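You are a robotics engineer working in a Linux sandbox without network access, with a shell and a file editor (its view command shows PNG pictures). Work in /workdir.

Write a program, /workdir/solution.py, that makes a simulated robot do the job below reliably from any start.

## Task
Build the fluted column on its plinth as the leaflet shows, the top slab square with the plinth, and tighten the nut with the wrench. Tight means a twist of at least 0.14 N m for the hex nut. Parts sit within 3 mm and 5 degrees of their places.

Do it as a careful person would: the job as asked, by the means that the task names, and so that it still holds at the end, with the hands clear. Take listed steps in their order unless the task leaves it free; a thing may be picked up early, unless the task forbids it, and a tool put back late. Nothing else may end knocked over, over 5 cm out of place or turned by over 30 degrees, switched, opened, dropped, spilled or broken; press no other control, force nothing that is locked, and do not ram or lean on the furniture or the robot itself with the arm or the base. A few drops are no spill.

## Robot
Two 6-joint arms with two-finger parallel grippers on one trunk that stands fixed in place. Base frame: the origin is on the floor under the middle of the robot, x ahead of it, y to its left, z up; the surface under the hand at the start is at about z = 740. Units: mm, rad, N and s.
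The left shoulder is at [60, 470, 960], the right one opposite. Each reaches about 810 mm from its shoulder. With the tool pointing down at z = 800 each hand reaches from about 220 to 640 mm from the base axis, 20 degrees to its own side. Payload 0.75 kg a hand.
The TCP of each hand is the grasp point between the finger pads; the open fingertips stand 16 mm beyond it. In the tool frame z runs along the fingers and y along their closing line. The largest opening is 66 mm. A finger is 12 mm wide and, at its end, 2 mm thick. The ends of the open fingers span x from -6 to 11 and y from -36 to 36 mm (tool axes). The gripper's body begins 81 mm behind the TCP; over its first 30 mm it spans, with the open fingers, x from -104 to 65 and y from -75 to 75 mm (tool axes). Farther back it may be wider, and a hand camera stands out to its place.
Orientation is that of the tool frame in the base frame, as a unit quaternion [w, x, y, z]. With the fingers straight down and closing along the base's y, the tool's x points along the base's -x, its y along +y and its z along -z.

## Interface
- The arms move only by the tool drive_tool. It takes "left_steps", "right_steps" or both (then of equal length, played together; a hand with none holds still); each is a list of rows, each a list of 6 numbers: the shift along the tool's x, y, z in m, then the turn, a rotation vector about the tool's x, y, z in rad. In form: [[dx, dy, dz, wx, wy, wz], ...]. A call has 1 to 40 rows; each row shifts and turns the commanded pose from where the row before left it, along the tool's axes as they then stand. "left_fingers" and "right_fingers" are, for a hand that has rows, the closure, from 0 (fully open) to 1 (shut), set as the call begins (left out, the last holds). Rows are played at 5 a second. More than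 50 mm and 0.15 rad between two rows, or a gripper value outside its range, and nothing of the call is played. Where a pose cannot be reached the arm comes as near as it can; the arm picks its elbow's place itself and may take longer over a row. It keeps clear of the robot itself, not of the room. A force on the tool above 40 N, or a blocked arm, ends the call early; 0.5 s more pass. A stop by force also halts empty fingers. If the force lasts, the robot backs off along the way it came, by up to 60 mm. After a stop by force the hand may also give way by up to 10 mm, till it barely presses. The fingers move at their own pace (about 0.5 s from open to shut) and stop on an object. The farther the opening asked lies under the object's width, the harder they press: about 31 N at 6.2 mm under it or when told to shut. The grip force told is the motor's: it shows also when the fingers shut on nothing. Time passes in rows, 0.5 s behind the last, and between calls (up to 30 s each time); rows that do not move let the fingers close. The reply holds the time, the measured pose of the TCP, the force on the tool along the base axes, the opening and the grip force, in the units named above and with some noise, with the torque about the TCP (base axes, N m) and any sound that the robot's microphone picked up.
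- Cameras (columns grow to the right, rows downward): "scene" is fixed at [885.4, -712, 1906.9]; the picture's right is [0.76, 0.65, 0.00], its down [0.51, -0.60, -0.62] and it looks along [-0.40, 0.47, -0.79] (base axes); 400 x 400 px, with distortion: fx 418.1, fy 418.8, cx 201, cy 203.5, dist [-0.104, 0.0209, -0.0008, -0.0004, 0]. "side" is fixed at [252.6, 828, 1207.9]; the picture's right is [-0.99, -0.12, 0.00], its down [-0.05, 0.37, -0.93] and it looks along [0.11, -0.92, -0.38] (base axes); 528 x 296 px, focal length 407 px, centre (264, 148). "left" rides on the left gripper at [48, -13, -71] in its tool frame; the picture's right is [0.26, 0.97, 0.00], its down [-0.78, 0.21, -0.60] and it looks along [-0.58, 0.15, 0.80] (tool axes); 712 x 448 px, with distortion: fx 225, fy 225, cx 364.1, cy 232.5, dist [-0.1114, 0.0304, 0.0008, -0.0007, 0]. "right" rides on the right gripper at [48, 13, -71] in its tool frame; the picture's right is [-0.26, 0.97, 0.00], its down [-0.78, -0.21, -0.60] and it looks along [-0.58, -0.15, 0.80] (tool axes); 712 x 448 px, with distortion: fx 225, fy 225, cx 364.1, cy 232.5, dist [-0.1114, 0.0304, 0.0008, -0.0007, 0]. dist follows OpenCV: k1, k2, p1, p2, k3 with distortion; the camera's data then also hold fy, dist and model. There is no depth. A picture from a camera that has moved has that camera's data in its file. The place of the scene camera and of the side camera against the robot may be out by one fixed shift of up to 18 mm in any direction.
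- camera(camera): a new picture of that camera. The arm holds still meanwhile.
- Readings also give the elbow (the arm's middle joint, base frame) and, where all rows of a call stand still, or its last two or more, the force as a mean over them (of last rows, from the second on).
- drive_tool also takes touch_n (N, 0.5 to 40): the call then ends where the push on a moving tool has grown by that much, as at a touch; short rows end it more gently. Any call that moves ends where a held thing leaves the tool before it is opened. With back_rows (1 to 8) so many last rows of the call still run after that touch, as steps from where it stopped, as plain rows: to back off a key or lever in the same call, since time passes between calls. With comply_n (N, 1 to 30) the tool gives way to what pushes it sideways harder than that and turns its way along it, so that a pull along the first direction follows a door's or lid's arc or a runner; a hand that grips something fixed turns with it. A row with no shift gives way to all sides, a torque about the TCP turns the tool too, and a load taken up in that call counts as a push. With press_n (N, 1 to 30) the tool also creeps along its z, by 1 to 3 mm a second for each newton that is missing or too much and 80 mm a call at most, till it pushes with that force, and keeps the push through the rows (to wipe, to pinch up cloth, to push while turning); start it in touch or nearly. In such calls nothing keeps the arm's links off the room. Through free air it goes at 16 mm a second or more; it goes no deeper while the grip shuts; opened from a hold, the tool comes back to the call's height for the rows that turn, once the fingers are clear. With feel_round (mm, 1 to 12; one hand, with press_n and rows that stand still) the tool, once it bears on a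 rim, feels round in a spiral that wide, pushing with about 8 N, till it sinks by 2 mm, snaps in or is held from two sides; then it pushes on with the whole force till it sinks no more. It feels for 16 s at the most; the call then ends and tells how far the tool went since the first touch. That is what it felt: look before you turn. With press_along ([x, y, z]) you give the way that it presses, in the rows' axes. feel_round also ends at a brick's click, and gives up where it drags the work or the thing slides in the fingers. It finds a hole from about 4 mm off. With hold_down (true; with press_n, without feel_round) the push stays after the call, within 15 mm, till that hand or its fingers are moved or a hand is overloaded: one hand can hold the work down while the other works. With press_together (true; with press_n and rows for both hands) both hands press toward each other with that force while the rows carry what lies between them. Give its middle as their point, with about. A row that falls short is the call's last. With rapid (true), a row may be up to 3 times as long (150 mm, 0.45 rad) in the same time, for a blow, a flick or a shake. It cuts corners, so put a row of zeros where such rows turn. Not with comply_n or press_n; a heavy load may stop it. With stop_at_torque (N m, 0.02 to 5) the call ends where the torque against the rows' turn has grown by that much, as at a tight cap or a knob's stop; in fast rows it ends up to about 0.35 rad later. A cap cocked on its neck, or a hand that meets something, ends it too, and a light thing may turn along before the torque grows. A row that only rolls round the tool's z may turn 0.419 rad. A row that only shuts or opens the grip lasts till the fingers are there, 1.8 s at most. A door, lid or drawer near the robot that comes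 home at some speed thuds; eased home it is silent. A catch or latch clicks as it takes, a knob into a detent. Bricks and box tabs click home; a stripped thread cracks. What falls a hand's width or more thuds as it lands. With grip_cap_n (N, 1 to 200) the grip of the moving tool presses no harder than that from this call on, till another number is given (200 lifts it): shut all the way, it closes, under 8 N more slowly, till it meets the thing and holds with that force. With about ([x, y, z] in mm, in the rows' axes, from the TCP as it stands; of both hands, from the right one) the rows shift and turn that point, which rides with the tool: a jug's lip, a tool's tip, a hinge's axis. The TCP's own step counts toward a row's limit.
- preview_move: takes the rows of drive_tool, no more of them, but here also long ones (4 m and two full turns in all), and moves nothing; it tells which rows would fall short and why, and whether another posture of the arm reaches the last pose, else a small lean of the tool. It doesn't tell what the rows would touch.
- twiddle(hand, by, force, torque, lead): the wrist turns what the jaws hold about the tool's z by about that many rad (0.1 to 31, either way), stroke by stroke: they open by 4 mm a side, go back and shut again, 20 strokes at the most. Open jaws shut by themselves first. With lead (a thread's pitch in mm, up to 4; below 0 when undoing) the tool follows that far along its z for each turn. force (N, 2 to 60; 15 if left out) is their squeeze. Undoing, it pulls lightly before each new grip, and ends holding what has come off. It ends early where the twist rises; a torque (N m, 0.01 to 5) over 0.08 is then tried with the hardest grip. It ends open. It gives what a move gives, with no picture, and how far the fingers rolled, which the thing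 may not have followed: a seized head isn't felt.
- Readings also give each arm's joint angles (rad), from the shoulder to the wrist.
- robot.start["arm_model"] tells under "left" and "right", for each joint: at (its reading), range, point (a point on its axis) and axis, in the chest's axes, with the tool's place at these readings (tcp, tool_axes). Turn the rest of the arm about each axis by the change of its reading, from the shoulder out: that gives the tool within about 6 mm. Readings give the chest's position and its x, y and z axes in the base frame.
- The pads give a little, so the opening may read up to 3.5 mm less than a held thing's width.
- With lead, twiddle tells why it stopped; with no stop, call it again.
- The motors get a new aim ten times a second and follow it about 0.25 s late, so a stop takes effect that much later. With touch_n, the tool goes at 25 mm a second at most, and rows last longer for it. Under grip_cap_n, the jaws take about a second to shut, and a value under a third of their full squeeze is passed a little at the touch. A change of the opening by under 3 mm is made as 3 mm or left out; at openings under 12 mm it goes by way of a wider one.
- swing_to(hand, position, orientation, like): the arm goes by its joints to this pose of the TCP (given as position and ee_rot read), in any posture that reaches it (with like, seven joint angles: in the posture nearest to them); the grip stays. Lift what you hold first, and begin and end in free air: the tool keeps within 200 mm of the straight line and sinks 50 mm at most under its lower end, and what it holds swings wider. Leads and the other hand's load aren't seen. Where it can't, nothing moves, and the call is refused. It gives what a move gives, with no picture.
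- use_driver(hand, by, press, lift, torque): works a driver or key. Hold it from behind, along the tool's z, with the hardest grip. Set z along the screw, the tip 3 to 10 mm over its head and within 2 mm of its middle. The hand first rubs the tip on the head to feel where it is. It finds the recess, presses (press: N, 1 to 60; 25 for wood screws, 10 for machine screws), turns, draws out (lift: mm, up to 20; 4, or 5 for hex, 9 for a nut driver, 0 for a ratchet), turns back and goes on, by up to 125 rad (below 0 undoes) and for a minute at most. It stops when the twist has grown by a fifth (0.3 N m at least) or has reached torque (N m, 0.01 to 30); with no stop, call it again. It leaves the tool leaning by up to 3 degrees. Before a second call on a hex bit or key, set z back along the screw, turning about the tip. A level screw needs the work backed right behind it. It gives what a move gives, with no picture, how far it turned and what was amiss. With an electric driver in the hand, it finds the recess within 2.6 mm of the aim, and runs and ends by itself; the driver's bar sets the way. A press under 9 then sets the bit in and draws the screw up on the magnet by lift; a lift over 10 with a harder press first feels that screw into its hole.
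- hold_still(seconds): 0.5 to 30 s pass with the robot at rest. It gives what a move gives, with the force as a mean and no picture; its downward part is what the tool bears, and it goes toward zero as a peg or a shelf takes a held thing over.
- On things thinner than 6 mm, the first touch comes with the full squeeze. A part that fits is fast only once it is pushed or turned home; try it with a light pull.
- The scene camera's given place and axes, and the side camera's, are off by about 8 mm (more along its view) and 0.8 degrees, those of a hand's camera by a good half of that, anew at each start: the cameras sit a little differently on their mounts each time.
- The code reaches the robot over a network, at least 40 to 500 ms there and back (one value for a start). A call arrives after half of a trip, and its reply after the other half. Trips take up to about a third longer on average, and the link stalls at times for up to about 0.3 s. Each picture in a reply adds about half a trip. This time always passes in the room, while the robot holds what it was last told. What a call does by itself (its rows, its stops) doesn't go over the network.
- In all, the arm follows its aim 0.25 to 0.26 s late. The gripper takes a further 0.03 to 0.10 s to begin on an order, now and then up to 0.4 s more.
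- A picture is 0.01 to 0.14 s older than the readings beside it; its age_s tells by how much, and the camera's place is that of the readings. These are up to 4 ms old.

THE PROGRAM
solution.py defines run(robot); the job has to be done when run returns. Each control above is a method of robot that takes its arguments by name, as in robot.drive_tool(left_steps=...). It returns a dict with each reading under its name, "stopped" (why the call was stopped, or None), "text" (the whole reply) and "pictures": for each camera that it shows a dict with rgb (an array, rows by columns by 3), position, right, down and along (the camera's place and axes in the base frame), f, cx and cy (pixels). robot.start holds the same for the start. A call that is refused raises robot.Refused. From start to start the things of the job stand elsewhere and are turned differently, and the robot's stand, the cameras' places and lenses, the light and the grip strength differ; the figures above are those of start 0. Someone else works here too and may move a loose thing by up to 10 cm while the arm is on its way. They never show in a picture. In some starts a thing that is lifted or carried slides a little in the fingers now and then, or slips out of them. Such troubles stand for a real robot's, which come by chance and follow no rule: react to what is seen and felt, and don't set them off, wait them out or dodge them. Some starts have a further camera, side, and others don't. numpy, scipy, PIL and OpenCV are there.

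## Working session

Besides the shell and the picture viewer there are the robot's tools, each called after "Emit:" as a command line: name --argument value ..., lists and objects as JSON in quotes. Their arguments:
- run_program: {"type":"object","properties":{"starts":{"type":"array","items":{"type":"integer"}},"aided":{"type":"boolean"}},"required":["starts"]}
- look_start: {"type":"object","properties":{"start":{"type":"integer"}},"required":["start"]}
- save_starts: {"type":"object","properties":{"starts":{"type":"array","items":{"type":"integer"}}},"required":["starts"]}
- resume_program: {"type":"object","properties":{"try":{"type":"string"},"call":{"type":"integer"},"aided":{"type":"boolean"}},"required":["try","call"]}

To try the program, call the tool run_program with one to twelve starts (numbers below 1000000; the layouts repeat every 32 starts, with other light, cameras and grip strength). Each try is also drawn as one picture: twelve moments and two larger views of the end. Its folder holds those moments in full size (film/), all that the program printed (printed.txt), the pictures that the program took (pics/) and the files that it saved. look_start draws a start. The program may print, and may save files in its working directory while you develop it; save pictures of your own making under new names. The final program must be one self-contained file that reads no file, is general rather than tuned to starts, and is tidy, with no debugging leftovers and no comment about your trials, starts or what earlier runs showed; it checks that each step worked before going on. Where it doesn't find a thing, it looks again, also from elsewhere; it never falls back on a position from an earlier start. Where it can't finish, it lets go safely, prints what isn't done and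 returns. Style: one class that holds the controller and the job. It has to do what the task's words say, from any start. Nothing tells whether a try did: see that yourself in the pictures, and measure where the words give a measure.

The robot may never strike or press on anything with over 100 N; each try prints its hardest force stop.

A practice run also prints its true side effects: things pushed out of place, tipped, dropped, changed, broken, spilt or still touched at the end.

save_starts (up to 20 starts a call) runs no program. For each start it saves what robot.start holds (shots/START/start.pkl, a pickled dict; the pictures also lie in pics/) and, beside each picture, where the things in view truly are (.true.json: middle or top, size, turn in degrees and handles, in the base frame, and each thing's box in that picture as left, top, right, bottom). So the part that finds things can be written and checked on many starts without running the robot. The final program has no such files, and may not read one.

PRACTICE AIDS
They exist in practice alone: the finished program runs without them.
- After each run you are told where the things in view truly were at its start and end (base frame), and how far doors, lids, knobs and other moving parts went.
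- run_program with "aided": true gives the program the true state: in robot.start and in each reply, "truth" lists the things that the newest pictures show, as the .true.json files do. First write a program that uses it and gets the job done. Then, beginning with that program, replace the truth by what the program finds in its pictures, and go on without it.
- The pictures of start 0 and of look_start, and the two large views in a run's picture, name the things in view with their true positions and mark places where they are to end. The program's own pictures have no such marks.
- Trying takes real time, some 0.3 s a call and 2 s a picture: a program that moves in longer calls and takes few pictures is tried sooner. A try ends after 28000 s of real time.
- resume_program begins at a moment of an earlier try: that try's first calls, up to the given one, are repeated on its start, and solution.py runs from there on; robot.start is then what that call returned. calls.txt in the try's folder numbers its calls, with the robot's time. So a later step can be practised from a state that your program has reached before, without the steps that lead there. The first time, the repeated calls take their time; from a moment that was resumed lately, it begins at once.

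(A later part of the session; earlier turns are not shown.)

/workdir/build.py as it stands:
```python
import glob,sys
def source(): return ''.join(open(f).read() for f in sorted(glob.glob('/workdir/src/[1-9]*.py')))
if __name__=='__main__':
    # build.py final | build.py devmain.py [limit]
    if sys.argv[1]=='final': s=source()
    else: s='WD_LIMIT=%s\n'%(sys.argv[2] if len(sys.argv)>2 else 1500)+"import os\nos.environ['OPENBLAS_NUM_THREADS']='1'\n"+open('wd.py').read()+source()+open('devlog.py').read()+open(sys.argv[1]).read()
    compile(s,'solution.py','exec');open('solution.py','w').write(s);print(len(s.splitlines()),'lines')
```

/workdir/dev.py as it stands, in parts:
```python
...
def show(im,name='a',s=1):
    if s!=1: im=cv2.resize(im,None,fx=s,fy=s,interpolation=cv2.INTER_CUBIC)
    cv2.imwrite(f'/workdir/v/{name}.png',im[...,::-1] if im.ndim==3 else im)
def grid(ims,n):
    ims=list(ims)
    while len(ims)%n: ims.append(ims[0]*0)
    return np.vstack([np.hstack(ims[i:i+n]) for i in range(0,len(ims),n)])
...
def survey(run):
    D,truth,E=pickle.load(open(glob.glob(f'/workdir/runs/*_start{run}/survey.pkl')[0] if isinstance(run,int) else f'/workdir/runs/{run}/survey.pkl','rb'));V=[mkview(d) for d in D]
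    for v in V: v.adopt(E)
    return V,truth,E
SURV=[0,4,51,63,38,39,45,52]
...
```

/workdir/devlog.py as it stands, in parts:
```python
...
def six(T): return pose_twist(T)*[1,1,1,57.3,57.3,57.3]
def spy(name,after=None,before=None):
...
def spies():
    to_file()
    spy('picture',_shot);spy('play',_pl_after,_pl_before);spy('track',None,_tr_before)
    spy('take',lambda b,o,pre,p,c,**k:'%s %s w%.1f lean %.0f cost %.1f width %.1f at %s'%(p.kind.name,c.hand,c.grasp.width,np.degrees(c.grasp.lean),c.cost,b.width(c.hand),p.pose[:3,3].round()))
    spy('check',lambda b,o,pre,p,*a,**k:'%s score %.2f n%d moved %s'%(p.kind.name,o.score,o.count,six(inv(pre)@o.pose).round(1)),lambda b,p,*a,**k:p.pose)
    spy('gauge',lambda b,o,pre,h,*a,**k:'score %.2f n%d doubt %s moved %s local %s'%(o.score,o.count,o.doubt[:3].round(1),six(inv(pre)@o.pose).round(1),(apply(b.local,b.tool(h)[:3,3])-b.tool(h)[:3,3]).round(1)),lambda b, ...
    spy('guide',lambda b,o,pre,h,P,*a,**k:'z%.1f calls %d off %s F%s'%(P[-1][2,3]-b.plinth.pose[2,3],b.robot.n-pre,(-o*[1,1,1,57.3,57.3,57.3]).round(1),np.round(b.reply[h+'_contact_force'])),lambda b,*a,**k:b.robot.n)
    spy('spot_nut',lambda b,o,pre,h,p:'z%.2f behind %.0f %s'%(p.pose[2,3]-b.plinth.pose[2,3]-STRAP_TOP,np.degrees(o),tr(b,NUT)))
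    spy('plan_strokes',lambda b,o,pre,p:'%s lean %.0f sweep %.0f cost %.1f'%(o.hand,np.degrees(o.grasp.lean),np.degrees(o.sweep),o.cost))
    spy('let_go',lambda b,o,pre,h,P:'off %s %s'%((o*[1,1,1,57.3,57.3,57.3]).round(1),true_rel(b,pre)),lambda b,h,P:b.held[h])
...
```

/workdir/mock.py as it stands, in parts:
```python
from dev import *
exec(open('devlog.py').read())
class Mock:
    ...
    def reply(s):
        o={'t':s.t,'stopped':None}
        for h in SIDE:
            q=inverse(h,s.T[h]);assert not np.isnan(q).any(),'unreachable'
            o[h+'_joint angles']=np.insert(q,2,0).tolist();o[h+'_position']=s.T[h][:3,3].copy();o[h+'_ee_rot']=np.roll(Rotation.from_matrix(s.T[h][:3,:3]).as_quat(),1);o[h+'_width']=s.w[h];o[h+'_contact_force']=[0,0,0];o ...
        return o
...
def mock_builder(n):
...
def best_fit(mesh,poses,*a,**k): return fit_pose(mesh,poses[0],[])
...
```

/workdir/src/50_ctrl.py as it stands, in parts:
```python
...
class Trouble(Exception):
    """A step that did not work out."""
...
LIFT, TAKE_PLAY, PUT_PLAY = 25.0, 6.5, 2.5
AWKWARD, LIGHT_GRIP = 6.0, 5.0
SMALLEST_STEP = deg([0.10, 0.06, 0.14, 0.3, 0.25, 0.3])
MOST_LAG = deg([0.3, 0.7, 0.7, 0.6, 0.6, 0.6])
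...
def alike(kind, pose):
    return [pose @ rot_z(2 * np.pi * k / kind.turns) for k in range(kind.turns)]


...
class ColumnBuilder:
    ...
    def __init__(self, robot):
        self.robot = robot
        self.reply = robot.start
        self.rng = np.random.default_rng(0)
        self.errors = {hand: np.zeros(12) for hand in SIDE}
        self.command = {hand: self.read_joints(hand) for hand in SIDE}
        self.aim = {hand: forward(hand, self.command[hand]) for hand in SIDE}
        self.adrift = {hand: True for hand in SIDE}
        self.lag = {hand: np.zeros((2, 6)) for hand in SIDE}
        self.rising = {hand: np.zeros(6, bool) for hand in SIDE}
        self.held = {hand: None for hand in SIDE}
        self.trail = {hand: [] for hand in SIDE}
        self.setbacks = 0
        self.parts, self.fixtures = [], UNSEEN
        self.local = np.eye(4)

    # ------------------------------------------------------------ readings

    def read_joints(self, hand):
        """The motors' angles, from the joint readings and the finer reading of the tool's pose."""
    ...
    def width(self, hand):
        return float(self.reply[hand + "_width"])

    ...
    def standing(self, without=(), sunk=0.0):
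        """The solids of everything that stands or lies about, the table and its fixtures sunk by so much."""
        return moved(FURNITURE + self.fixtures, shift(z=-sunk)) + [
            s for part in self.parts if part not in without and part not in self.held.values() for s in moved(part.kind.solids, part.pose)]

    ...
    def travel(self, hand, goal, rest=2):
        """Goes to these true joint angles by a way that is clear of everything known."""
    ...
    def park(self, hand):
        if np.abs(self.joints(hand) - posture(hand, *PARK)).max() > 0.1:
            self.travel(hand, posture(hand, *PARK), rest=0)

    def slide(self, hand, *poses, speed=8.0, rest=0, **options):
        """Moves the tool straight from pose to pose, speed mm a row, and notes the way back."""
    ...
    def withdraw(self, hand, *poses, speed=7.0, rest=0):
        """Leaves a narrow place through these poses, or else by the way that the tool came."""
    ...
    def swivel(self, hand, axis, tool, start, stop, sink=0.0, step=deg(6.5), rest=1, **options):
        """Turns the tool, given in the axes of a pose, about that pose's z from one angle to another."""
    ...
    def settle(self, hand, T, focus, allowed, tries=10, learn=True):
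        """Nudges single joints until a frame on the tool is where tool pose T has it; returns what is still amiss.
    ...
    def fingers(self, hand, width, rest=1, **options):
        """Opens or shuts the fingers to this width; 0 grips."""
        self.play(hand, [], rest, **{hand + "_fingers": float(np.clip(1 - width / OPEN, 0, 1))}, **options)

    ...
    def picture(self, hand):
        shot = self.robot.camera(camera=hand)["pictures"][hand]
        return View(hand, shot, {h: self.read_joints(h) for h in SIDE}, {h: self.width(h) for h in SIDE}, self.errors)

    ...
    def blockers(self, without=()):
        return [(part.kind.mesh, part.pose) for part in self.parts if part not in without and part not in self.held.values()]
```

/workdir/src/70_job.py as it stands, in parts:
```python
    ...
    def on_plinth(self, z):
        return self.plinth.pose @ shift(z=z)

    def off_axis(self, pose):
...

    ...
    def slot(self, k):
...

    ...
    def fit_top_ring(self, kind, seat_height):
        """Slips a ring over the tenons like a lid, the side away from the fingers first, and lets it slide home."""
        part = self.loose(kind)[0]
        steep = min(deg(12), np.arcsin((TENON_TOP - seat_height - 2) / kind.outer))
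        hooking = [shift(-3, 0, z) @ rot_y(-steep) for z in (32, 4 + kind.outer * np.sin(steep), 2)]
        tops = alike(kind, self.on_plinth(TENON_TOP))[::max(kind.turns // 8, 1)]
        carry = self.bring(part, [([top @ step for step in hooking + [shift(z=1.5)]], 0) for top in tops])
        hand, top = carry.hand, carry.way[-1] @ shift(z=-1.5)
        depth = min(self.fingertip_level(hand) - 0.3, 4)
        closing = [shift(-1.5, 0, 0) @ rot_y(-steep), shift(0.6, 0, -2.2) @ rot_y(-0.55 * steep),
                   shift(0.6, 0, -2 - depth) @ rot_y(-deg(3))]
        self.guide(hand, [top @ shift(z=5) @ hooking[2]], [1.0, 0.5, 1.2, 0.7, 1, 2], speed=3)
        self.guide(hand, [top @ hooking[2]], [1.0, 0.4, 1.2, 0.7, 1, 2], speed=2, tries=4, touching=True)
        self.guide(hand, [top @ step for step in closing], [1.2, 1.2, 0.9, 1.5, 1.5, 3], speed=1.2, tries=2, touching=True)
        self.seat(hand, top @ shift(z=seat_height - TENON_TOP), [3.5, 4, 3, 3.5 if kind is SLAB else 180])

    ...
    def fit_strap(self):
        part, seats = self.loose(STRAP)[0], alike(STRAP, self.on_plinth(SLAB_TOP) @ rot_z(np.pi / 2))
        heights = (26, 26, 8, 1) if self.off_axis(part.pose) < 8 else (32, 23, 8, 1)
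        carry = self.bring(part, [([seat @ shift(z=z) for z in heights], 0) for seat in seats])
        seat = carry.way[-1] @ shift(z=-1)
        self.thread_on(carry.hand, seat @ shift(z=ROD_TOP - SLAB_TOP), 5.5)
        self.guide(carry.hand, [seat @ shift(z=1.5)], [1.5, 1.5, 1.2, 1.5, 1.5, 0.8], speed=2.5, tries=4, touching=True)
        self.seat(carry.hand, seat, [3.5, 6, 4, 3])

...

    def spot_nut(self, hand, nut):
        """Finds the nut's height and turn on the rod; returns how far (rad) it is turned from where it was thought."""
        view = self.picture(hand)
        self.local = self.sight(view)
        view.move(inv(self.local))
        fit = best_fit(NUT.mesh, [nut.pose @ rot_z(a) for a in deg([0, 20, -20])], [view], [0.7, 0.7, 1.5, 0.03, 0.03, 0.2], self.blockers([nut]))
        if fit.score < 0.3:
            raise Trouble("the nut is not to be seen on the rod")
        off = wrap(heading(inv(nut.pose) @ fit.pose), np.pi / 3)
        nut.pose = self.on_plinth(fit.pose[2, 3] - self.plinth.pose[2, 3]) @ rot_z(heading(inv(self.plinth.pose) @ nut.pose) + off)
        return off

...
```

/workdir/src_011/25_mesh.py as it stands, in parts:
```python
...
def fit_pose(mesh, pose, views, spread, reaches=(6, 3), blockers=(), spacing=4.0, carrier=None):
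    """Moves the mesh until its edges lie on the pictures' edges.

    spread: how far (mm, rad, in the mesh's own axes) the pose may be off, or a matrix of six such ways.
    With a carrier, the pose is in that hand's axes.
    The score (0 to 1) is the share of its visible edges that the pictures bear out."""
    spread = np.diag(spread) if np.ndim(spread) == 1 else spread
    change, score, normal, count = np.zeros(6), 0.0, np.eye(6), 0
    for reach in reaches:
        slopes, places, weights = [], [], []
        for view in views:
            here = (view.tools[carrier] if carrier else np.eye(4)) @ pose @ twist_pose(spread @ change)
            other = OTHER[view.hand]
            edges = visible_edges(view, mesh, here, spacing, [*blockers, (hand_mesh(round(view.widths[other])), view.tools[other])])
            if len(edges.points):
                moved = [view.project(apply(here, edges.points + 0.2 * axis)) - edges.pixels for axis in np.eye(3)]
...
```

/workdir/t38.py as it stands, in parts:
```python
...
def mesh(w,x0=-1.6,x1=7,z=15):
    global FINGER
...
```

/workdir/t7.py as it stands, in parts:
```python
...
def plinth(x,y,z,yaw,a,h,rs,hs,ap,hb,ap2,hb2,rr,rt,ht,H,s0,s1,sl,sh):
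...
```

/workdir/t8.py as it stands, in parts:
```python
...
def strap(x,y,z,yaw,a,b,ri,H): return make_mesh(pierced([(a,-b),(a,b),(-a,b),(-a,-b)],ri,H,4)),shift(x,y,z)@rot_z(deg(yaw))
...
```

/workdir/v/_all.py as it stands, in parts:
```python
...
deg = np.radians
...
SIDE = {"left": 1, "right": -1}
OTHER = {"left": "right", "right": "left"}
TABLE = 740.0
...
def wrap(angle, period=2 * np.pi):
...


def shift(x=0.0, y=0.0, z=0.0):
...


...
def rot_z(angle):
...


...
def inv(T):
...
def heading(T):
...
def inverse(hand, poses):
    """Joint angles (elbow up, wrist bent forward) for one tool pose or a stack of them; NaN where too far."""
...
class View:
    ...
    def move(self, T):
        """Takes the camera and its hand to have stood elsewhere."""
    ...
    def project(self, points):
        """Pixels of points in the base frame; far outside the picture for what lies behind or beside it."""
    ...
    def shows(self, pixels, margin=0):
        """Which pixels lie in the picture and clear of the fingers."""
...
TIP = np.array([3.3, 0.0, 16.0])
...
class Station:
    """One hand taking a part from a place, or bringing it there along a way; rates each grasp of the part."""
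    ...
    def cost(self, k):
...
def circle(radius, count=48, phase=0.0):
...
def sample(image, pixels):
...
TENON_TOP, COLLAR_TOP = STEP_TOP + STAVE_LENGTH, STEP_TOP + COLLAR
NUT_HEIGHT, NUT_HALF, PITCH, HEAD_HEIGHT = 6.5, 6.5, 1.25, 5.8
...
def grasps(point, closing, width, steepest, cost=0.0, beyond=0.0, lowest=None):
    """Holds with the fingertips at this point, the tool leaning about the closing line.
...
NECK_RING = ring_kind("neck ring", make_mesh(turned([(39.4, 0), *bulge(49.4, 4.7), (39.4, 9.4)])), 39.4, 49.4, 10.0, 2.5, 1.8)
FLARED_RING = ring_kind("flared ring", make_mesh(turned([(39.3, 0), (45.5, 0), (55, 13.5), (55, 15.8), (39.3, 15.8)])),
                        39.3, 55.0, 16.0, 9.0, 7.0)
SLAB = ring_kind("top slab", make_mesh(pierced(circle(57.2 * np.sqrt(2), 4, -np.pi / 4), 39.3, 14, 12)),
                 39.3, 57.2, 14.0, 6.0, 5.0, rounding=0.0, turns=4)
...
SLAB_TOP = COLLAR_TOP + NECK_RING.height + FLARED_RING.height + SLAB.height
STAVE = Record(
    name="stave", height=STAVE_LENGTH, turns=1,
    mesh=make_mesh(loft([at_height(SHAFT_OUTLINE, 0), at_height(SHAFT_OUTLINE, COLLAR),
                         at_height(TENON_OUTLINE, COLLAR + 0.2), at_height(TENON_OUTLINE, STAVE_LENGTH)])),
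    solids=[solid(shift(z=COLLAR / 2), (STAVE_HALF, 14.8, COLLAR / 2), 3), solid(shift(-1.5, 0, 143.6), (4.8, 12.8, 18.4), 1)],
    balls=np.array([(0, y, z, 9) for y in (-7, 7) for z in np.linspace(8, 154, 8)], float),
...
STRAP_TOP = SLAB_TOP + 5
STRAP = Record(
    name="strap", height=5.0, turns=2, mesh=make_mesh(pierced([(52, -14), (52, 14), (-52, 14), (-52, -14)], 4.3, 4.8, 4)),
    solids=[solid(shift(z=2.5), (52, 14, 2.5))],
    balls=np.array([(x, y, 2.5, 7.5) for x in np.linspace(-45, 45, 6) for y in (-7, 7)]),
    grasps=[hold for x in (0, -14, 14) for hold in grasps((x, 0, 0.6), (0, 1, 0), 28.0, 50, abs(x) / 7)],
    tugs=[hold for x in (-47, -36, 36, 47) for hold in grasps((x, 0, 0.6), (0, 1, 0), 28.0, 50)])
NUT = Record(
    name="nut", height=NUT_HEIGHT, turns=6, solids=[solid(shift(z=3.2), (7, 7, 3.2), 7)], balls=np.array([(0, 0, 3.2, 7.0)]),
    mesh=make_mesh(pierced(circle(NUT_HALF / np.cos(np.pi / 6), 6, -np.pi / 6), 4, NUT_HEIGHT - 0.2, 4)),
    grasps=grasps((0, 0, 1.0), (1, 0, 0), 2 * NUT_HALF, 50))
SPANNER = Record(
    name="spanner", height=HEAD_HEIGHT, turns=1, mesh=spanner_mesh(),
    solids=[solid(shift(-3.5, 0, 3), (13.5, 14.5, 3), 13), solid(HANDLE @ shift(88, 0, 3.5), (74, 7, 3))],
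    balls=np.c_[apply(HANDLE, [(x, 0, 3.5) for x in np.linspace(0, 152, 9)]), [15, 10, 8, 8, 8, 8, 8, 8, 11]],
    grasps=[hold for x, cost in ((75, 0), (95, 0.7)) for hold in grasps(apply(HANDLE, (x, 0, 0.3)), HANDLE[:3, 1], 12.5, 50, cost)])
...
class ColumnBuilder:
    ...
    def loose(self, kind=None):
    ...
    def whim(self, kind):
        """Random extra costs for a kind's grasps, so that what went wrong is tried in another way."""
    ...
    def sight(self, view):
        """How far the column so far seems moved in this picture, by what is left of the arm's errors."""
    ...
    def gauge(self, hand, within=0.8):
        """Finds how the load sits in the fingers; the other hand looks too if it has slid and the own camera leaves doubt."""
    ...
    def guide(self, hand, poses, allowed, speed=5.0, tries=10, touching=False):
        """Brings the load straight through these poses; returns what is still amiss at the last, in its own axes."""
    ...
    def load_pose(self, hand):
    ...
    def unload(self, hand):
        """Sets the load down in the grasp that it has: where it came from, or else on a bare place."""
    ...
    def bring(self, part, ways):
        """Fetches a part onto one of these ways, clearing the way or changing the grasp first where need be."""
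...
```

```bash
cd /workdir && python3 - <<'E'
import re
s=open('src/70_job.py').read()
i=s.index('    def spot_nut(self, hand, nut):')
s=s[:i]+'''    def spot_nut(self, nut, view):
        """Finds the nut's height and turn on the rod; returns how far (rad) it is turned from where it was thought."""
        self.local = self.sight(view)
        view.move(inv(self.local))
        fit = best_fit(NUT.mesh, [nut.pose @ rot_z(a) for a in deg([0, 20, -20])], [view], [0.7, 0.7, 1.5, 0.03, 0.03, 0.2],
                       self.blockers([nut]))
        if fit.score < 0.3:
            raise Trouble("the nut is not to be seen on the rod")
        off = wrap(heading(inv(nut.pose) @ fit.pose), np.pi / 3)
        nut.pose = self.on_plinth(fit.pose[2, 3] - self.plinth.pose[2, 3]) @ rot_z(heading(inv(self.plinth.pose) @ nut.pose) + off)
        nut.fitted = nut.pose
        return off

    def plan_strokes(self, nut):
        """The hand and grasp, the nut's pose at the start of a stroke, and the widest sweep that is easy."""
        solids, best = self.standing([nut], sunk=4), None
        for sweep, hand, pose in itertools.product(deg([180, 120, 60]), SIDE, alike(NUT, nut.pose)):
            station = Station(hand, NUT, [pose @ rot_z(-a) for a in np.linspace(sweep + 0.05, -0.15, 9)], solids, 8, self.whim(NUT))
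            for k in np.argsort(station.bound):
                rest = NUT.grasps[k].cost + 10 / sweep
                if station.bound[k] + rest < (best.cost if best else np.inf) and np.isfinite(station.cost(k)):
                    best = Record(cost=station.bound[k] + rest, hand=hand, grasp=NUT.grasps[k], start=pose, sweep=sweep)
        if not best:
            raise Trouble("no hand can turn the nut")
        return best

    def spin(self, hand, axis, hold, start, stop):
        """Grips the nut lightly, turns it from one angle toward the other and lets go; returns the angle reached."""
        T = axis @ rot_z(start) @ hold
        self.slide(hand, T, speed=3, rest=1, learn=False)
        self.settle(hand, T, shift(*TIP), [1.5, 1.2, 1.1, 2, 2, 3], tries=2, learn=False)
        self.fingers(hand, 0, rest=2, grip_cap_n=LIGHT_GRIP)
        try:
            self.swivel(hand, axis, hold, start, stop, PITCH * (start - stop) / (2 * np.pi))
        except Trouble:
            stop = (start + stop) / 2 + heading(rot_z(-(start + stop) / 2) @ inv(axis) @ self.tool(hand) @ inv(hold))
        self.fingers(hand, NUT_CLEAR, grip_cap_n=200)
        return stop

    def run_nut_down(self, nut):
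        """Spins the nut down to the strap.  The last strokes are odd twelfths of a turn, so its flats show if it stays behind."""
        plan, twelfth = self.plan_strokes(nut), deg(30)
        hand, tool = plan.hand, plan.grasp.tool
        nut.pose = plan.start
        self.park(OTHER[hand])
        self.fingers(hand, NUT_CLEAR)
        self.travel(hand, inverse(hand, nut.pose @ shift(z=16) @ tool))
        self.slide(hand, nut.pose @ shift(z=4) @ tool, rest=2)
        self.spot_nut(nut, self.picture(hand))
        heights, stalls = [], 0
        while stalls < 2:
            heights.append(nut.pose[2, 3] - self.plinth.pose[2, 3] - STRAP_TOP)
            left = np.median(heights[-3:])
            if len(heights) > 100 or (len(heights) > 16 and left > 1.5 and np.median(heights[-16:-13]) - left < 0.8):
                raise Trouble("the nut does not run down")
            level = shift(z=nut.pose[2, 3] - plan.start[2, 3]) @ plan.start
            start = wrap(heading(inv(level) @ nut.pose) + twelfth / 2, 2 * twelfth) - twelfth / 2
            count = max(round((start + plan.sweep) / twelfth - 0.3), 1)
            if left < 0.6 + plan.sweep / 4:
                count = 3 if count >= 3 and not stalls else 1
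            stop = self.spin(hand, self.local @ level, shift(z=-np.clip(left - 1.2, -0.4, 2)) @ tool, start, start - count * twelfth)
            level = level @ shift(z=PITCH * (stop - start) / (2 * np.pi))
            anew = wrap(stop + twelfth / 2, 2 * twelfth) - twelfth / 2
            self.swivel(hand, self.local @ level @ shift(z=2.5), tool, stop, anew, -1.0, deg(7.8), rest=2)
            self.trail[hand] = [shift(z=25) @ self.tool(hand)]
            nut.pose = level @ rot_z(anew)
            behind = self.spot_nut(nut, self.picture(hand))
            stalls = stalls + 1 if abs(behind) > deg(11) and left < 1.5 else 0
        self.withdraw(hand)
        self.snug, self.turned = True, 0.0

    def twist_felt(self, hand):
        """The clockwise twist (N m) on the load, from the last joint's torque and from how far that joint trails."""
        axis, trailing = self.tool(hand)[:3, 2], SIDE[hand] * (self.read_joints(hand) - self.command[hand])[5]
        return ((ROLL_STIFFNESS * trailing - axis @ self.reply[hand + "_wrist_torque"]) / 2 - ROLL_FRICTION) / abs(axis[2])

    def pull_spanner(self, hand, axis, start, stop):
        """Turns the spanner in small steps from one angle toward the other, until the nut is tight; returns the angle reached."""
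        tool, twists, step = inv(self.held[hand].in_hand), [0.0], deg(5)
        while start - step > stop - 0.01 and not self.tight:
            self.swivel(hand, self.local @ axis, tool, start, start - step, step=step / 2.5, rest=2)
            start -= step
            if self.off_axis(self.load_pose(hand)) < 4.0 or self.twist_felt(hand) > 0.1:
                self.turned += step
            twists.append(self.twist_felt(hand))
            self.tight = min(twists[-2:]) > (TIGHT if self.turned > TIGHT_TURN else 1.7 * TIGHT)
        return start

    def tighten(self, nut):
        """Sets the spanner on the nut's flats and turns it, stroke by stroke, until the twist is felt."""
        part, beside, flats = self.loose(SPANNER)[0], shift(-22, 0, 6), deg(31.5)
        jaws = [(nut.pose @ shift(z=1.0) @ rot_z(flats + k * deg(15)), k % 4 / 4) for k in range(24)]
        carry = self.bring(part, [([jaw @ shift(z=20) @ beside, jaw @ beside]
                                   + [jaw @ rot_z(-a) @ shift(x) for a in np.linspace(0, sweep, 4) for x in (-20, 0)], lost + narrow)
                                  for jaw, lost in jaws for sweep, narrow in ((deg(105), 0), (deg(75), 1.5))])
        hand, first = carry.hand, carry.way[3]
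        last, angle = heading(inv(first) @ carry.way[-1]), 0.0
        for stroke in range(8):
            start = -((heading(inv(nut.pose) @ first) - flats + 0.01) % deg(60)) + 0.01
            if abs(start - angle) > 0.02:
                self.swivel(hand, self.local @ first, beside @ inv(part.in_hand), angle, start, rest=2)
                self.gauge(hand)
            self.guide(hand, [first @ rot_z(start) @ shift(-16)], [1.5, 0.5, 0.7, 1, 0.7, 0.8], speed=2.5, tries=7)
            self.guide(hand, [first @ rot_z(start)], [1.2, 1.2, 1.2, 1, 1, 1], speed=2, tries=1, touching=True)
            try:
                self.pull_spanner(hand, first, start, last)
            finally:
                angle = heading(inv(first) @ self.load_pose(hand)) + deg(4.7)
                jaw, tool = self.local @ first @ rot_z(angle), inv(part.in_hand)
                nut.pose = nut.fitted = first @ rot_z(angle - deg(30)) @ shift(z=-1.0)
                self.withdraw(hand, jaw @ tool, jaw @ shift(-20) @ tool, jaw @ beside @ tool, speed=3)
            if self.tight:
                self.withdraw(hand, shift(z=20) @ self.tool(hand))
                return self.unload(hand)
        raise Trouble("the nut does not come tight")
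'''
s=s.replace('''        tops = alike(kind, self.on_plinth(TENON_TOP))[::max(kind.turns // 8, 1)]''','''        tops = alike(kind, self.on_plinth(TENON_TOP) @ rot_z(DRAG))[::max(kind.turns // 8, 1)]''')
s=s.replace("alike(STRAP, self.on_plinth(SLAB_TOP) @ rot_z(np.pi / 2))","alike(STRAP, self.on_plinth(SLAB_TOP) @ rot_z(np.pi / 2 + DRAG))")
open('src/70_job.py','w').write(s)
s=open('src/50_ctrl.py').read()
s=s.replace('''AWKWARD, LIGHT_GRIP = 6.0, 5.0
''','''AWKWARD, LIGHT_GRIP, NUT_CLEAR = 6.0, 5.0, 28.0
ROLL_STIFFNESS, ROLL_FRICTION = 10.4, 0.03
# The twist aimed at, and the least turn from finger-tight after which it is believed.
TIGHT, TIGHT_TURN = 0.21, deg(68)
# Tightening drags the top of the column round a little, so slab and strap are laid this far ahead.
DRAG = deg(2.0)
''')
s=s.replace('''        self.local = np.eye(4)

    # ------------------------------------------------------------ readings''','''        self.local = np.eye(4)
        self.snug, self.turned, self.tight = False, 0.0, False

    # ------------------------------------------------------------ readings''')
open('src/50_ctrl.py','w').write(s)
s=open('src/25_mesh.py').read()
s=s.replace('''    spread = np.diag(spread) if np.ndim(spread) == 1 else spread
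''','''    spread, spacing = np.diag(spread) if np.ndim(spread) == 1 else spread, min(spacing, mesh.radius / 5)
''')
open('src/25_mesh.py','w').write(s)
s=open('devlog.py').read()
s=s.replace("spy('spot_nut',lambda b,o,pre,h,p:","spy('spot_nut',lambda b,o,pre,p,v:")
s=s.replace("    spy('plan_strokes'","    spy('twist_felt',lambda b,o,pre,h:'%.2f turned %.0f off %s w%.1f'%(o,np.degrees(b.turned),six(inv(b.on_plinth(STRAP_TOP))@b.load_pose(h)).round(1),b.width(h)))\n    spy('plan_strokes'")
open('devlog.py','w').write(s)
E
cat > t17.py <<'E'
exec(open('mock.py').read())
for k in('fit_pose','best_fit'): setattr(sys.modules['dev'],k,globals()[k])
for n in map(int,sys.argv[1:]):
    b,m=mock_builder(n);t0=time.process_time()
    def attempt(f,*a):
        try: f(*a)
        except Trouble as e: b.log.append('[%s]'%e)
    attempt(b.fit_base_ring)
    if os.environ.get('STAVES'):
        for k in range(len(b.loose(STAVE))): attempt(b.fit_stave)
    for k,p in enumerate([p for p in b.parts if p.kind is STAVE]): p.pose=p.fitted=b.slot(k)
    b.log.append('|')
    for k,z in ((NECK_RING,COLLAR_TOP),(FLARED_RING,COLLAR_TOP+10),(SLAB,COLLAR_TOP+26)): attempt(b.fit_top_ring,k,z)
    attempt(b.fit_strap);attempt(b.start_nut)
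    nut=[p for p in b.parts if p.kind is NUT][0];nut.pose=nut.fitted=b.on_plinth(STRAP_TOP)@rot_z(n*.7)
    def strokes():
        p=b.plan_strokes(nut);b.log.append('sweep %.0f lean %.0f'%(np.degrees(p.sweep),np.degrees(p.grasp.lean)))
    attempt(strokes);b.twist_felt=lambda h:b.turned/deg(300);ps=b.pull_spanner
    def pull(h,A,s,e): b.log.append('pull %.0f..%.0f'%(np.degrees(s),np.degrees(e)));return ps(h,A,s,e)
    b.pull_spanner=pull;attempt(b.tighten,nut)
    print(n,b.plinth.pose[:2,3],' '.join(b.log),'calls',b.robot.n,'t %.0f cpu %.0f'%(m.t,time.process_time()-t0),flush=True)
E
(timeout 500 python3 t17.py 0 1 2 3 5 7 8 9 > o1.txt 2>&1 &  timeout 500 python3 t17.py 20 21 23 24 25 26 27 28 > o2.txt 2>&1; wait); cat o1.txt o2.txt
```

```text
0 [415. -10.] r-30(5.4) | r-20(3.3) r-20(2.7) r+20(2.7) l-50(3.0) r-20(4.9) sweep 60 lean -30 l-10(4.5) pull -45..-105 pull -39..-105 calls 169 t 311 cpu 2
1 [465. 240.] l-30(5.2) | l-40(5.6) l-30(3.4) *r+10(6.5) l-20(2.7) l-30(2.4) l+0(3.1) sweep 180 lean 0 l+10(2.7) pull 0..-105 calls 177 t 320 cpu 3
2 [415. -10.] r-30(5.3) | r-20(3.3) r-20(2.7) r+20(2.7) r-50(11.7) r-40(3.1) r-20(4.9) sweep 120 lean -30 l-10(4.3) pull -15..-105 calls 173 t 309 cpu 3
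3 [415.  90.] l-30(5.7) | r-40(4.0) r-40(3.6) r-40(3.1) l-10(5.7) l-20(3.3) sweep 180 lean -10 l+0(2.8) pull 0..-105 calls 160 t 291 cpu 2
5 [415. -60.] r-30(7.0) | r-20(3.1) r-20(2.6) r-20(2.5) r+10(2.6) r-20(3.7) sweep 180 lean 0 r+0(3.5) pull 0..-105 calls 155 t 290 cpu 3
7 [415. -10.] r-30(5.3) | r-20(3.3) r-20(2.7) r-30(2.6) r-20(3.0) r-30(4.1) sweep 120 lean -40 l-10(3.8) pull -0..-105 calls 158 t 290 cpu 2
8 [465.  40.] r-30(5.5) | r-30(3.7) r-40(3.4) r-40(3.1) l-30(2.9) l-20(5.8) sweep 60 lean -30 l-10(3.4) pull -30..-105 calls 160 t 288 cpu 2
9 [465.  40.] r-30(5.5) | r-30(3.8) r-30(3.4) r-40(3.1) r-50(4.3) l-30(4.2) sweep 60 lean -30 l-20(3.5) pull 0..-105 calls 158 t 288 cpu 2
Traceback (most recent call last):
  File "/workdir/t17.py", line 20, in <module>
    b.pull_spanner=pull;attempt(b.tighten,nut)
                        ~~~~~~~^^^^^^^^^^^^^^^
  File "/workdir/t17.py", line 6, in attempt
    try: f(*a)
         ~^^^^
  File "/workdir/v/_all.py", line 1649, in tighten
    part, beside, flats = self.loose(SPANNER)[0], shift(-22, 0, 6), deg(31.5)
                          ~~~~~~~~~~~~~~~~~~~^^^
IndexError: list index out of range
```

```bash
cd /workdir
cat t16.py; ls runs; python3 - <<'E'
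exec(open('/workdir/dev.py').read())
V,truth,E=survey(4)
show(grid([cv2.resize(v.rgb,None,fx=.56,fy=.56,interpolation=cv2.INTER_AREA) for v in V],4))
E
```

```text
from dev import *
def ortho(V,z,step=2.5):
    X,Y=np.meshgrid(np.arange(150,1000,step),np.arange(700,-700,-step),indexing='ij');P=np.dstack([X,Y,np.full(X.shape,z)])[::-1]
    st=[]
    for v in V:
        u=v.project(P);ok=v.shows(u,2)
        im=cv2.remap(v.rgb,u.astype(np.float32),None,cv2.INTER_LINEAR).astype(np.float32);im[~ok]=np.nan;st.append(im)
    return np.nan_to_num(np.nanmedian(st,0)).astype(np.uint8)
ims=[]
for n in (0,4,38,45,52,63):
    V,truth,E=survey(n);im=ortho(V,741)
    for x in range(200,1000,100): cv2.putText(im,str(x),(0,int((1000-x)/2.5)+3),0,.35,(255,255,0),1);[cv2.circle(im,(int((700-y)/2.5),int((1000-x)/2.5)),1,(255,0,0),-1) for y in range(-600,700,100)]
    for y in range(-600,700,200): cv2.putText(im,str(y),(int((700-y)/2.5)-12,336),0,.35,(255,255,0),1)
    cv2.putText(im,'start %d'%n,(40,15),0,.5,(255,255,255),1);ims.append(im)
show(grid(ims,2),'a',1.3)
003_start8
004_start0
005_start0
005_start13
005_start32
006_start0
007_start0
008_start0
008_start4
009_start38
009_start39
009_start43
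009_start45
009_start49
009_start51
009_start52
009_start63
010_start0
010_start45
010_start52
011_start0
011_start38
011_start4
011_start45
011_start52
011_start63
012_start52
013_start52
```

View /workdir/v/a.png

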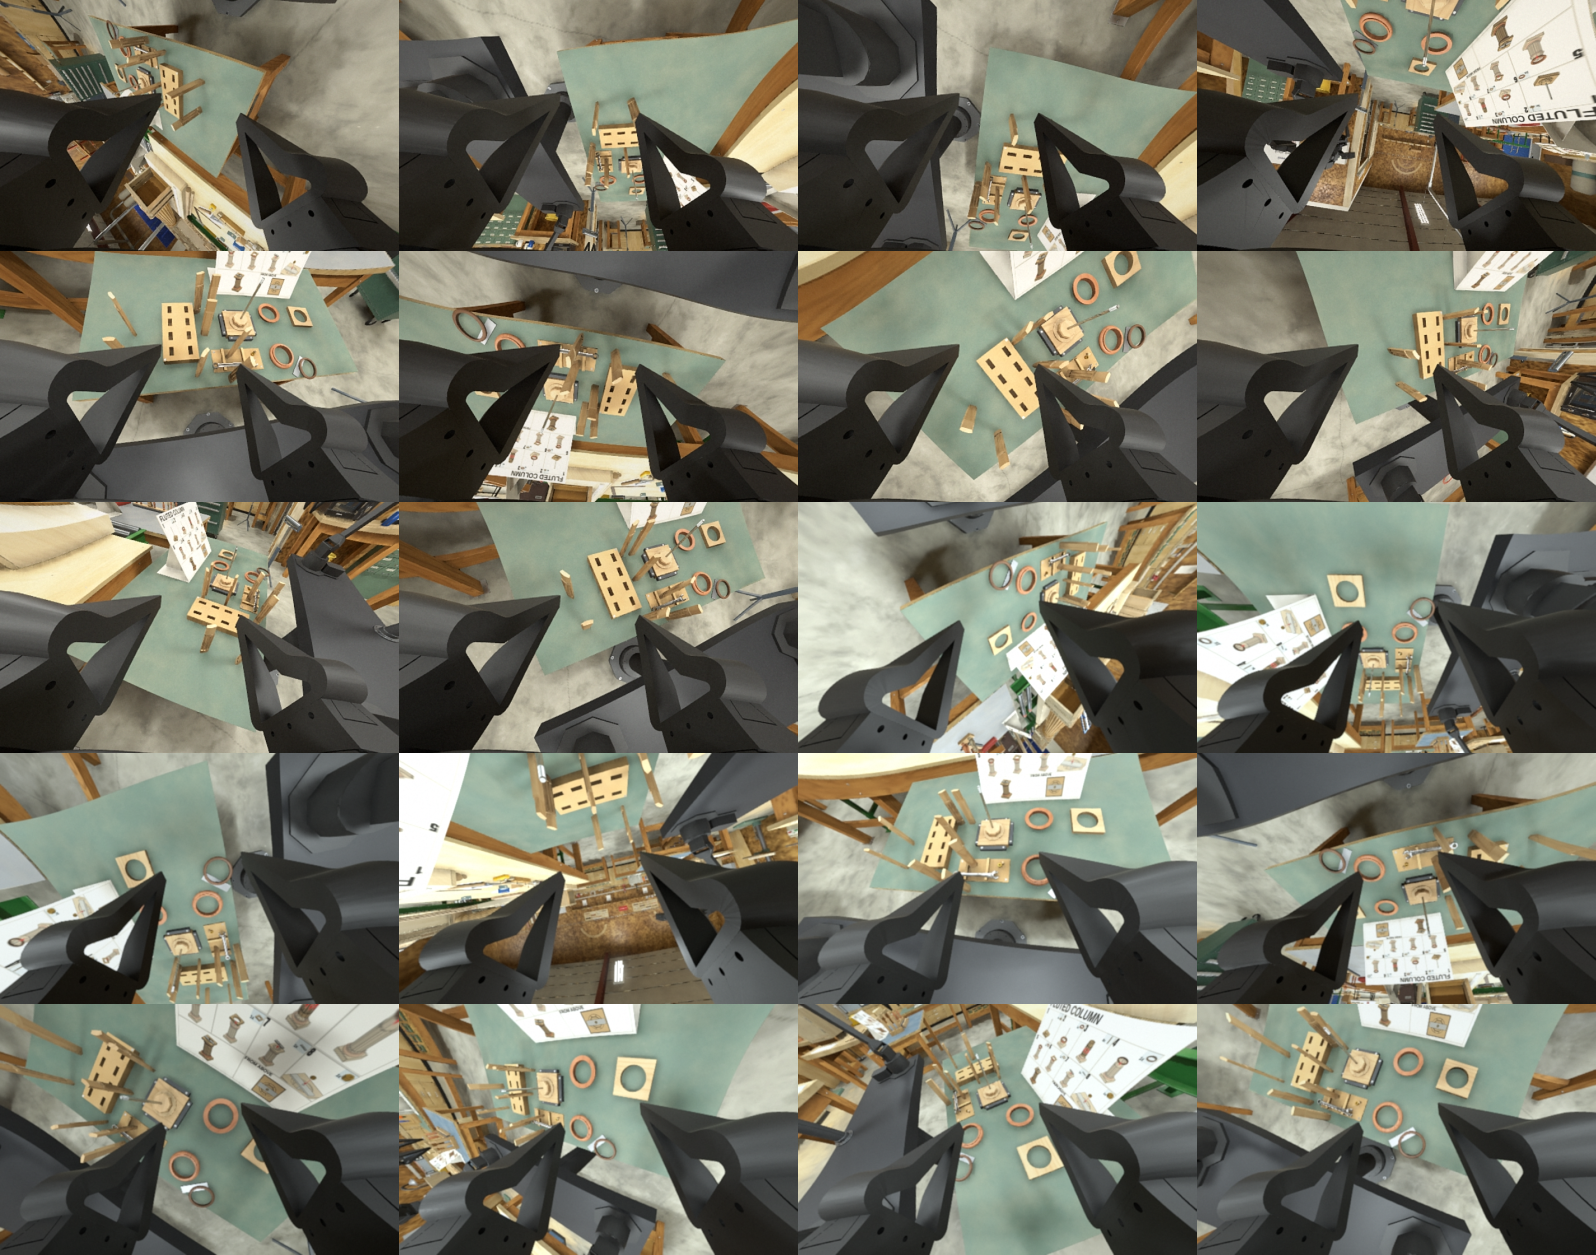

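```bash
cd /workdir && python3 t16.py
```

```text
(no output)
```

View /workdir/v/a.png

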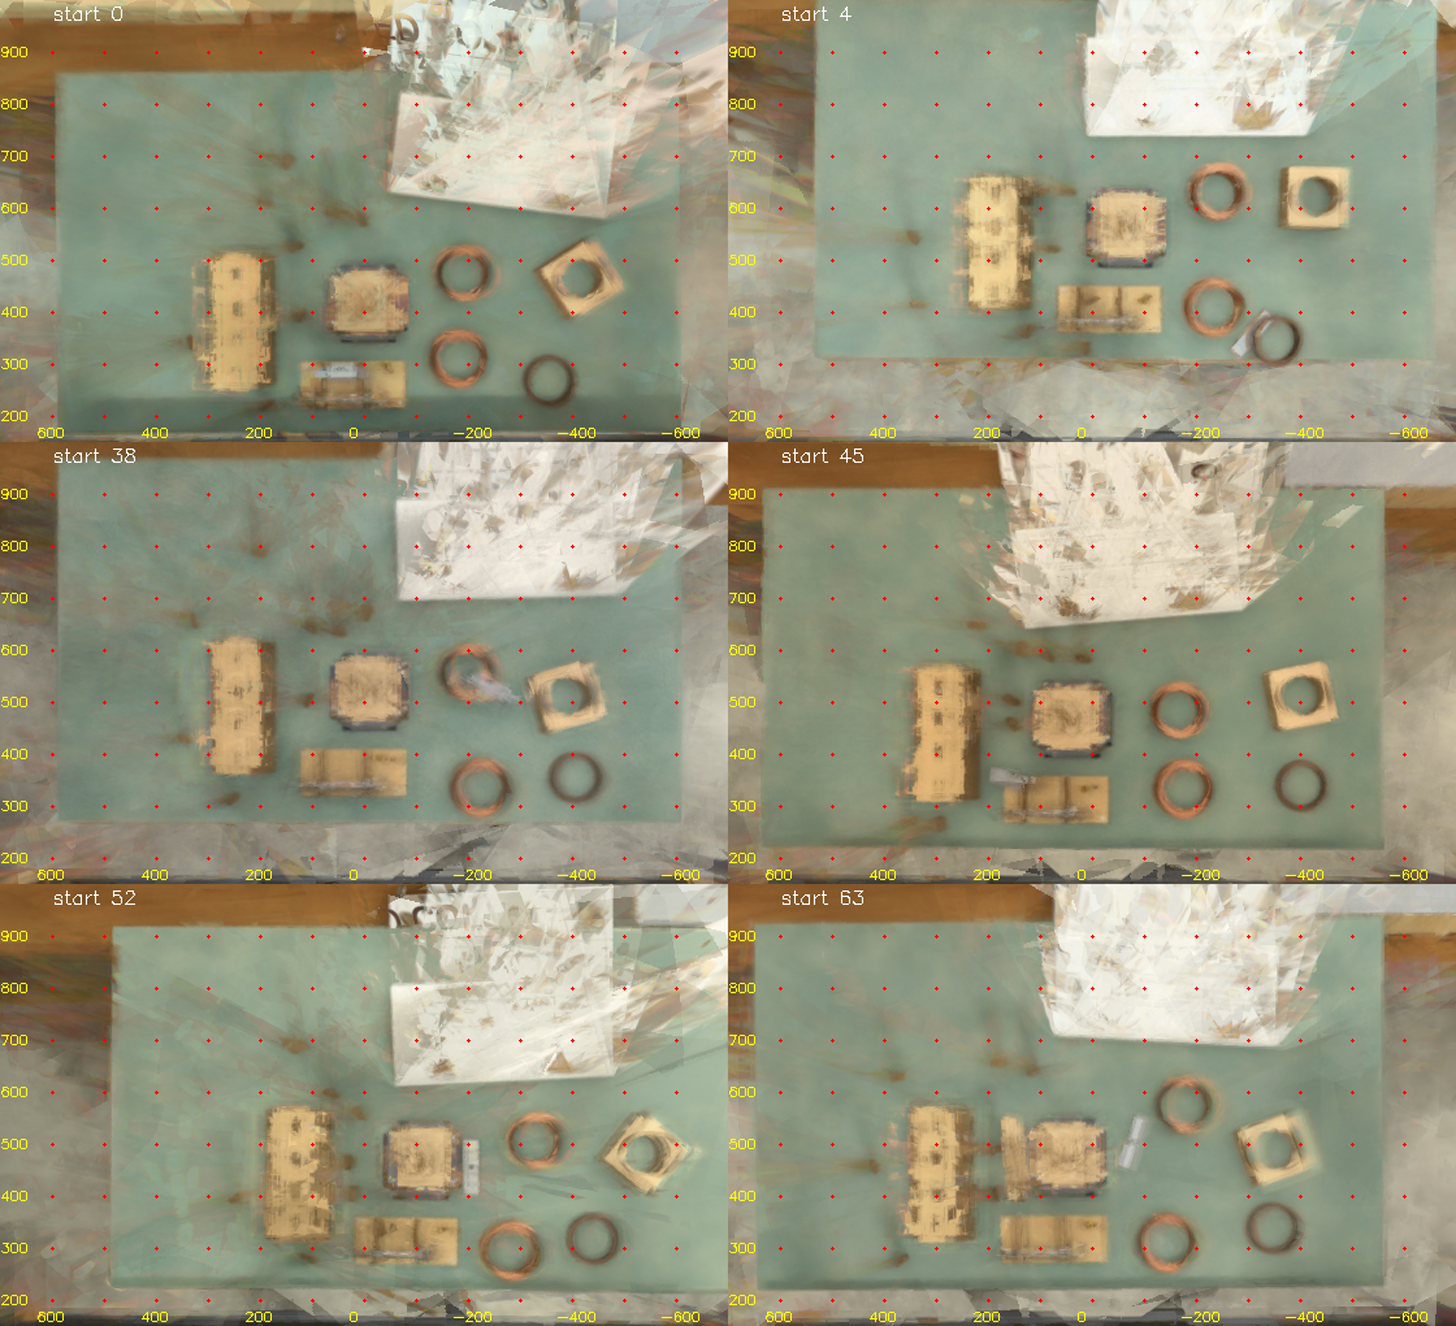

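```bash
cd /workdir && cat > t47.py <<'E'
from dev import *
STEP=3.0
X,Y=np.meshgrid(np.arange(180,900,STEP),np.arange(-650,650,STEP),indexing='ij')
def plane(z): return np.dstack([X,Y,np.full(X.shape,z)])
def table_tone(v):
    P=plane(TABLE)[50:190:4,60:-60:4].reshape(-1,3);u=v.project(P);t=sample(v.tones,u[v.shows(u)]);return t
ims=[]
for n in SURV:
    V,truth,E=survey(n);t0=time.process_time()
    tone={h:np.median(np.vstack([table_tone(v) for v in V if v.hand==h]),0) for h in SIDE};print(n,tone)
    acc=[]
    for z in (50,85,120,150):
        s=np.zeros(X.shape);c=np.zeros(X.shape)
        for v in V:
            u=v.project(plane(TABLE+z));ok=v.shows(u,2);t=sample(v.tones,u)-tone[v.hand]
            w=np.clip((t[...,1]-.3)/.15,0,1);s+=w*ok;c+=ok
        acc.append(s/(c+1))
    m=np.mean(acc,0);print(time.process_time()-t0)
    im=cv2.applyColorMap((np.clip((m-.4)/.55,0,1)*255).astype(np.uint8),cv2.COLORMAP_INFERNO)[...,::-1].copy()
    for t in truth:
        if t['name']=='fluted stave':
            i,j=int((t['centre'][0]-180)/STEP),int((t['centre'][1]+650)/STEP);cv2.circle(im,(j,i),8,(0,255,0),1);print('%.2f'%m[i-2:i+3,j-2:j+3].max(),end=' ')
    print();ims.append(im[::-1,::-1][:,20:330])
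show(grid(ims,3),'a',1.7)
E
python3 t47.py
```

```text
0 {'left': array([ 5.02, -0.03,  0.13], dtype=float32), 'right': array([ 5.08, -0.17,  0.1 ], dtype=float32)}
0.707008925
0.67 0.51 0.43 0.58 0.45 0.53 0.40 0.55 
4 {'left': array([ 5.14, -0.11,  0.11], dtype=float32), 'right': array([ 5.16, -0.17,  0.08], dtype=float32)}
0.627106634
0.75 0.44 0.77 0.73 0.56 0.64 0.46 0.68 
51 {'left': array([ 5.23, -0.24,  0.03], dtype=float32), 'right': array([ 5.16, -0.26,  0.03], dtype=float32)}
0.630963878
0.71 0.65 0.67 0.58 0.04 0.55 0.48 0.64 
63 {'left': array([ 5.07, -0.1 ,  0.11], dtype=float32), 'right': array([ 5.15, -0.12,  0.1 ], dtype=float32)}
0.6368473249999997
0.57 0.87 0.67 0.33 0.51 0.57 0.60 0.82 
38 {'left': array([ 5.11, -0.12,  0.08], dtype=float32), 'right': array([ 4.98, -0.1 ,  0.1 ], dtype=float32)}
0.7174307880000002
0.75 0.57 0.66 0.61 0.48 0.68 0.53 0.77 
39 {'left': array([ 5.21, -0.17,  0.05], dtype=float32), 'right': array([ 5.18, -0.19,  0.03], dtype=float32)}
0.6474545770000004
0.75 0.80 0.69 0.69 0.64 0.69 0.74 0.74 
45 {'left': array([ 5.04, -0.07,  0.14], dtype=float32), 'right': array([ 5.03, -0.04,  0.13], dtype=float32)}
0.5988669609999997
0.62 0.75 0.53 0.68 0.53 0.66 0.56 0.73 
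52 {'left': array([ 5.19, -0.1 ,  0.11], dtype=float32), 'right': array([ 5.04, -0.1 ,  0.11], dtype=float32)}
0.5599945559999995
0.56 0.70 0.63 0.48 0.36 0.62 0.54 0.52 
```

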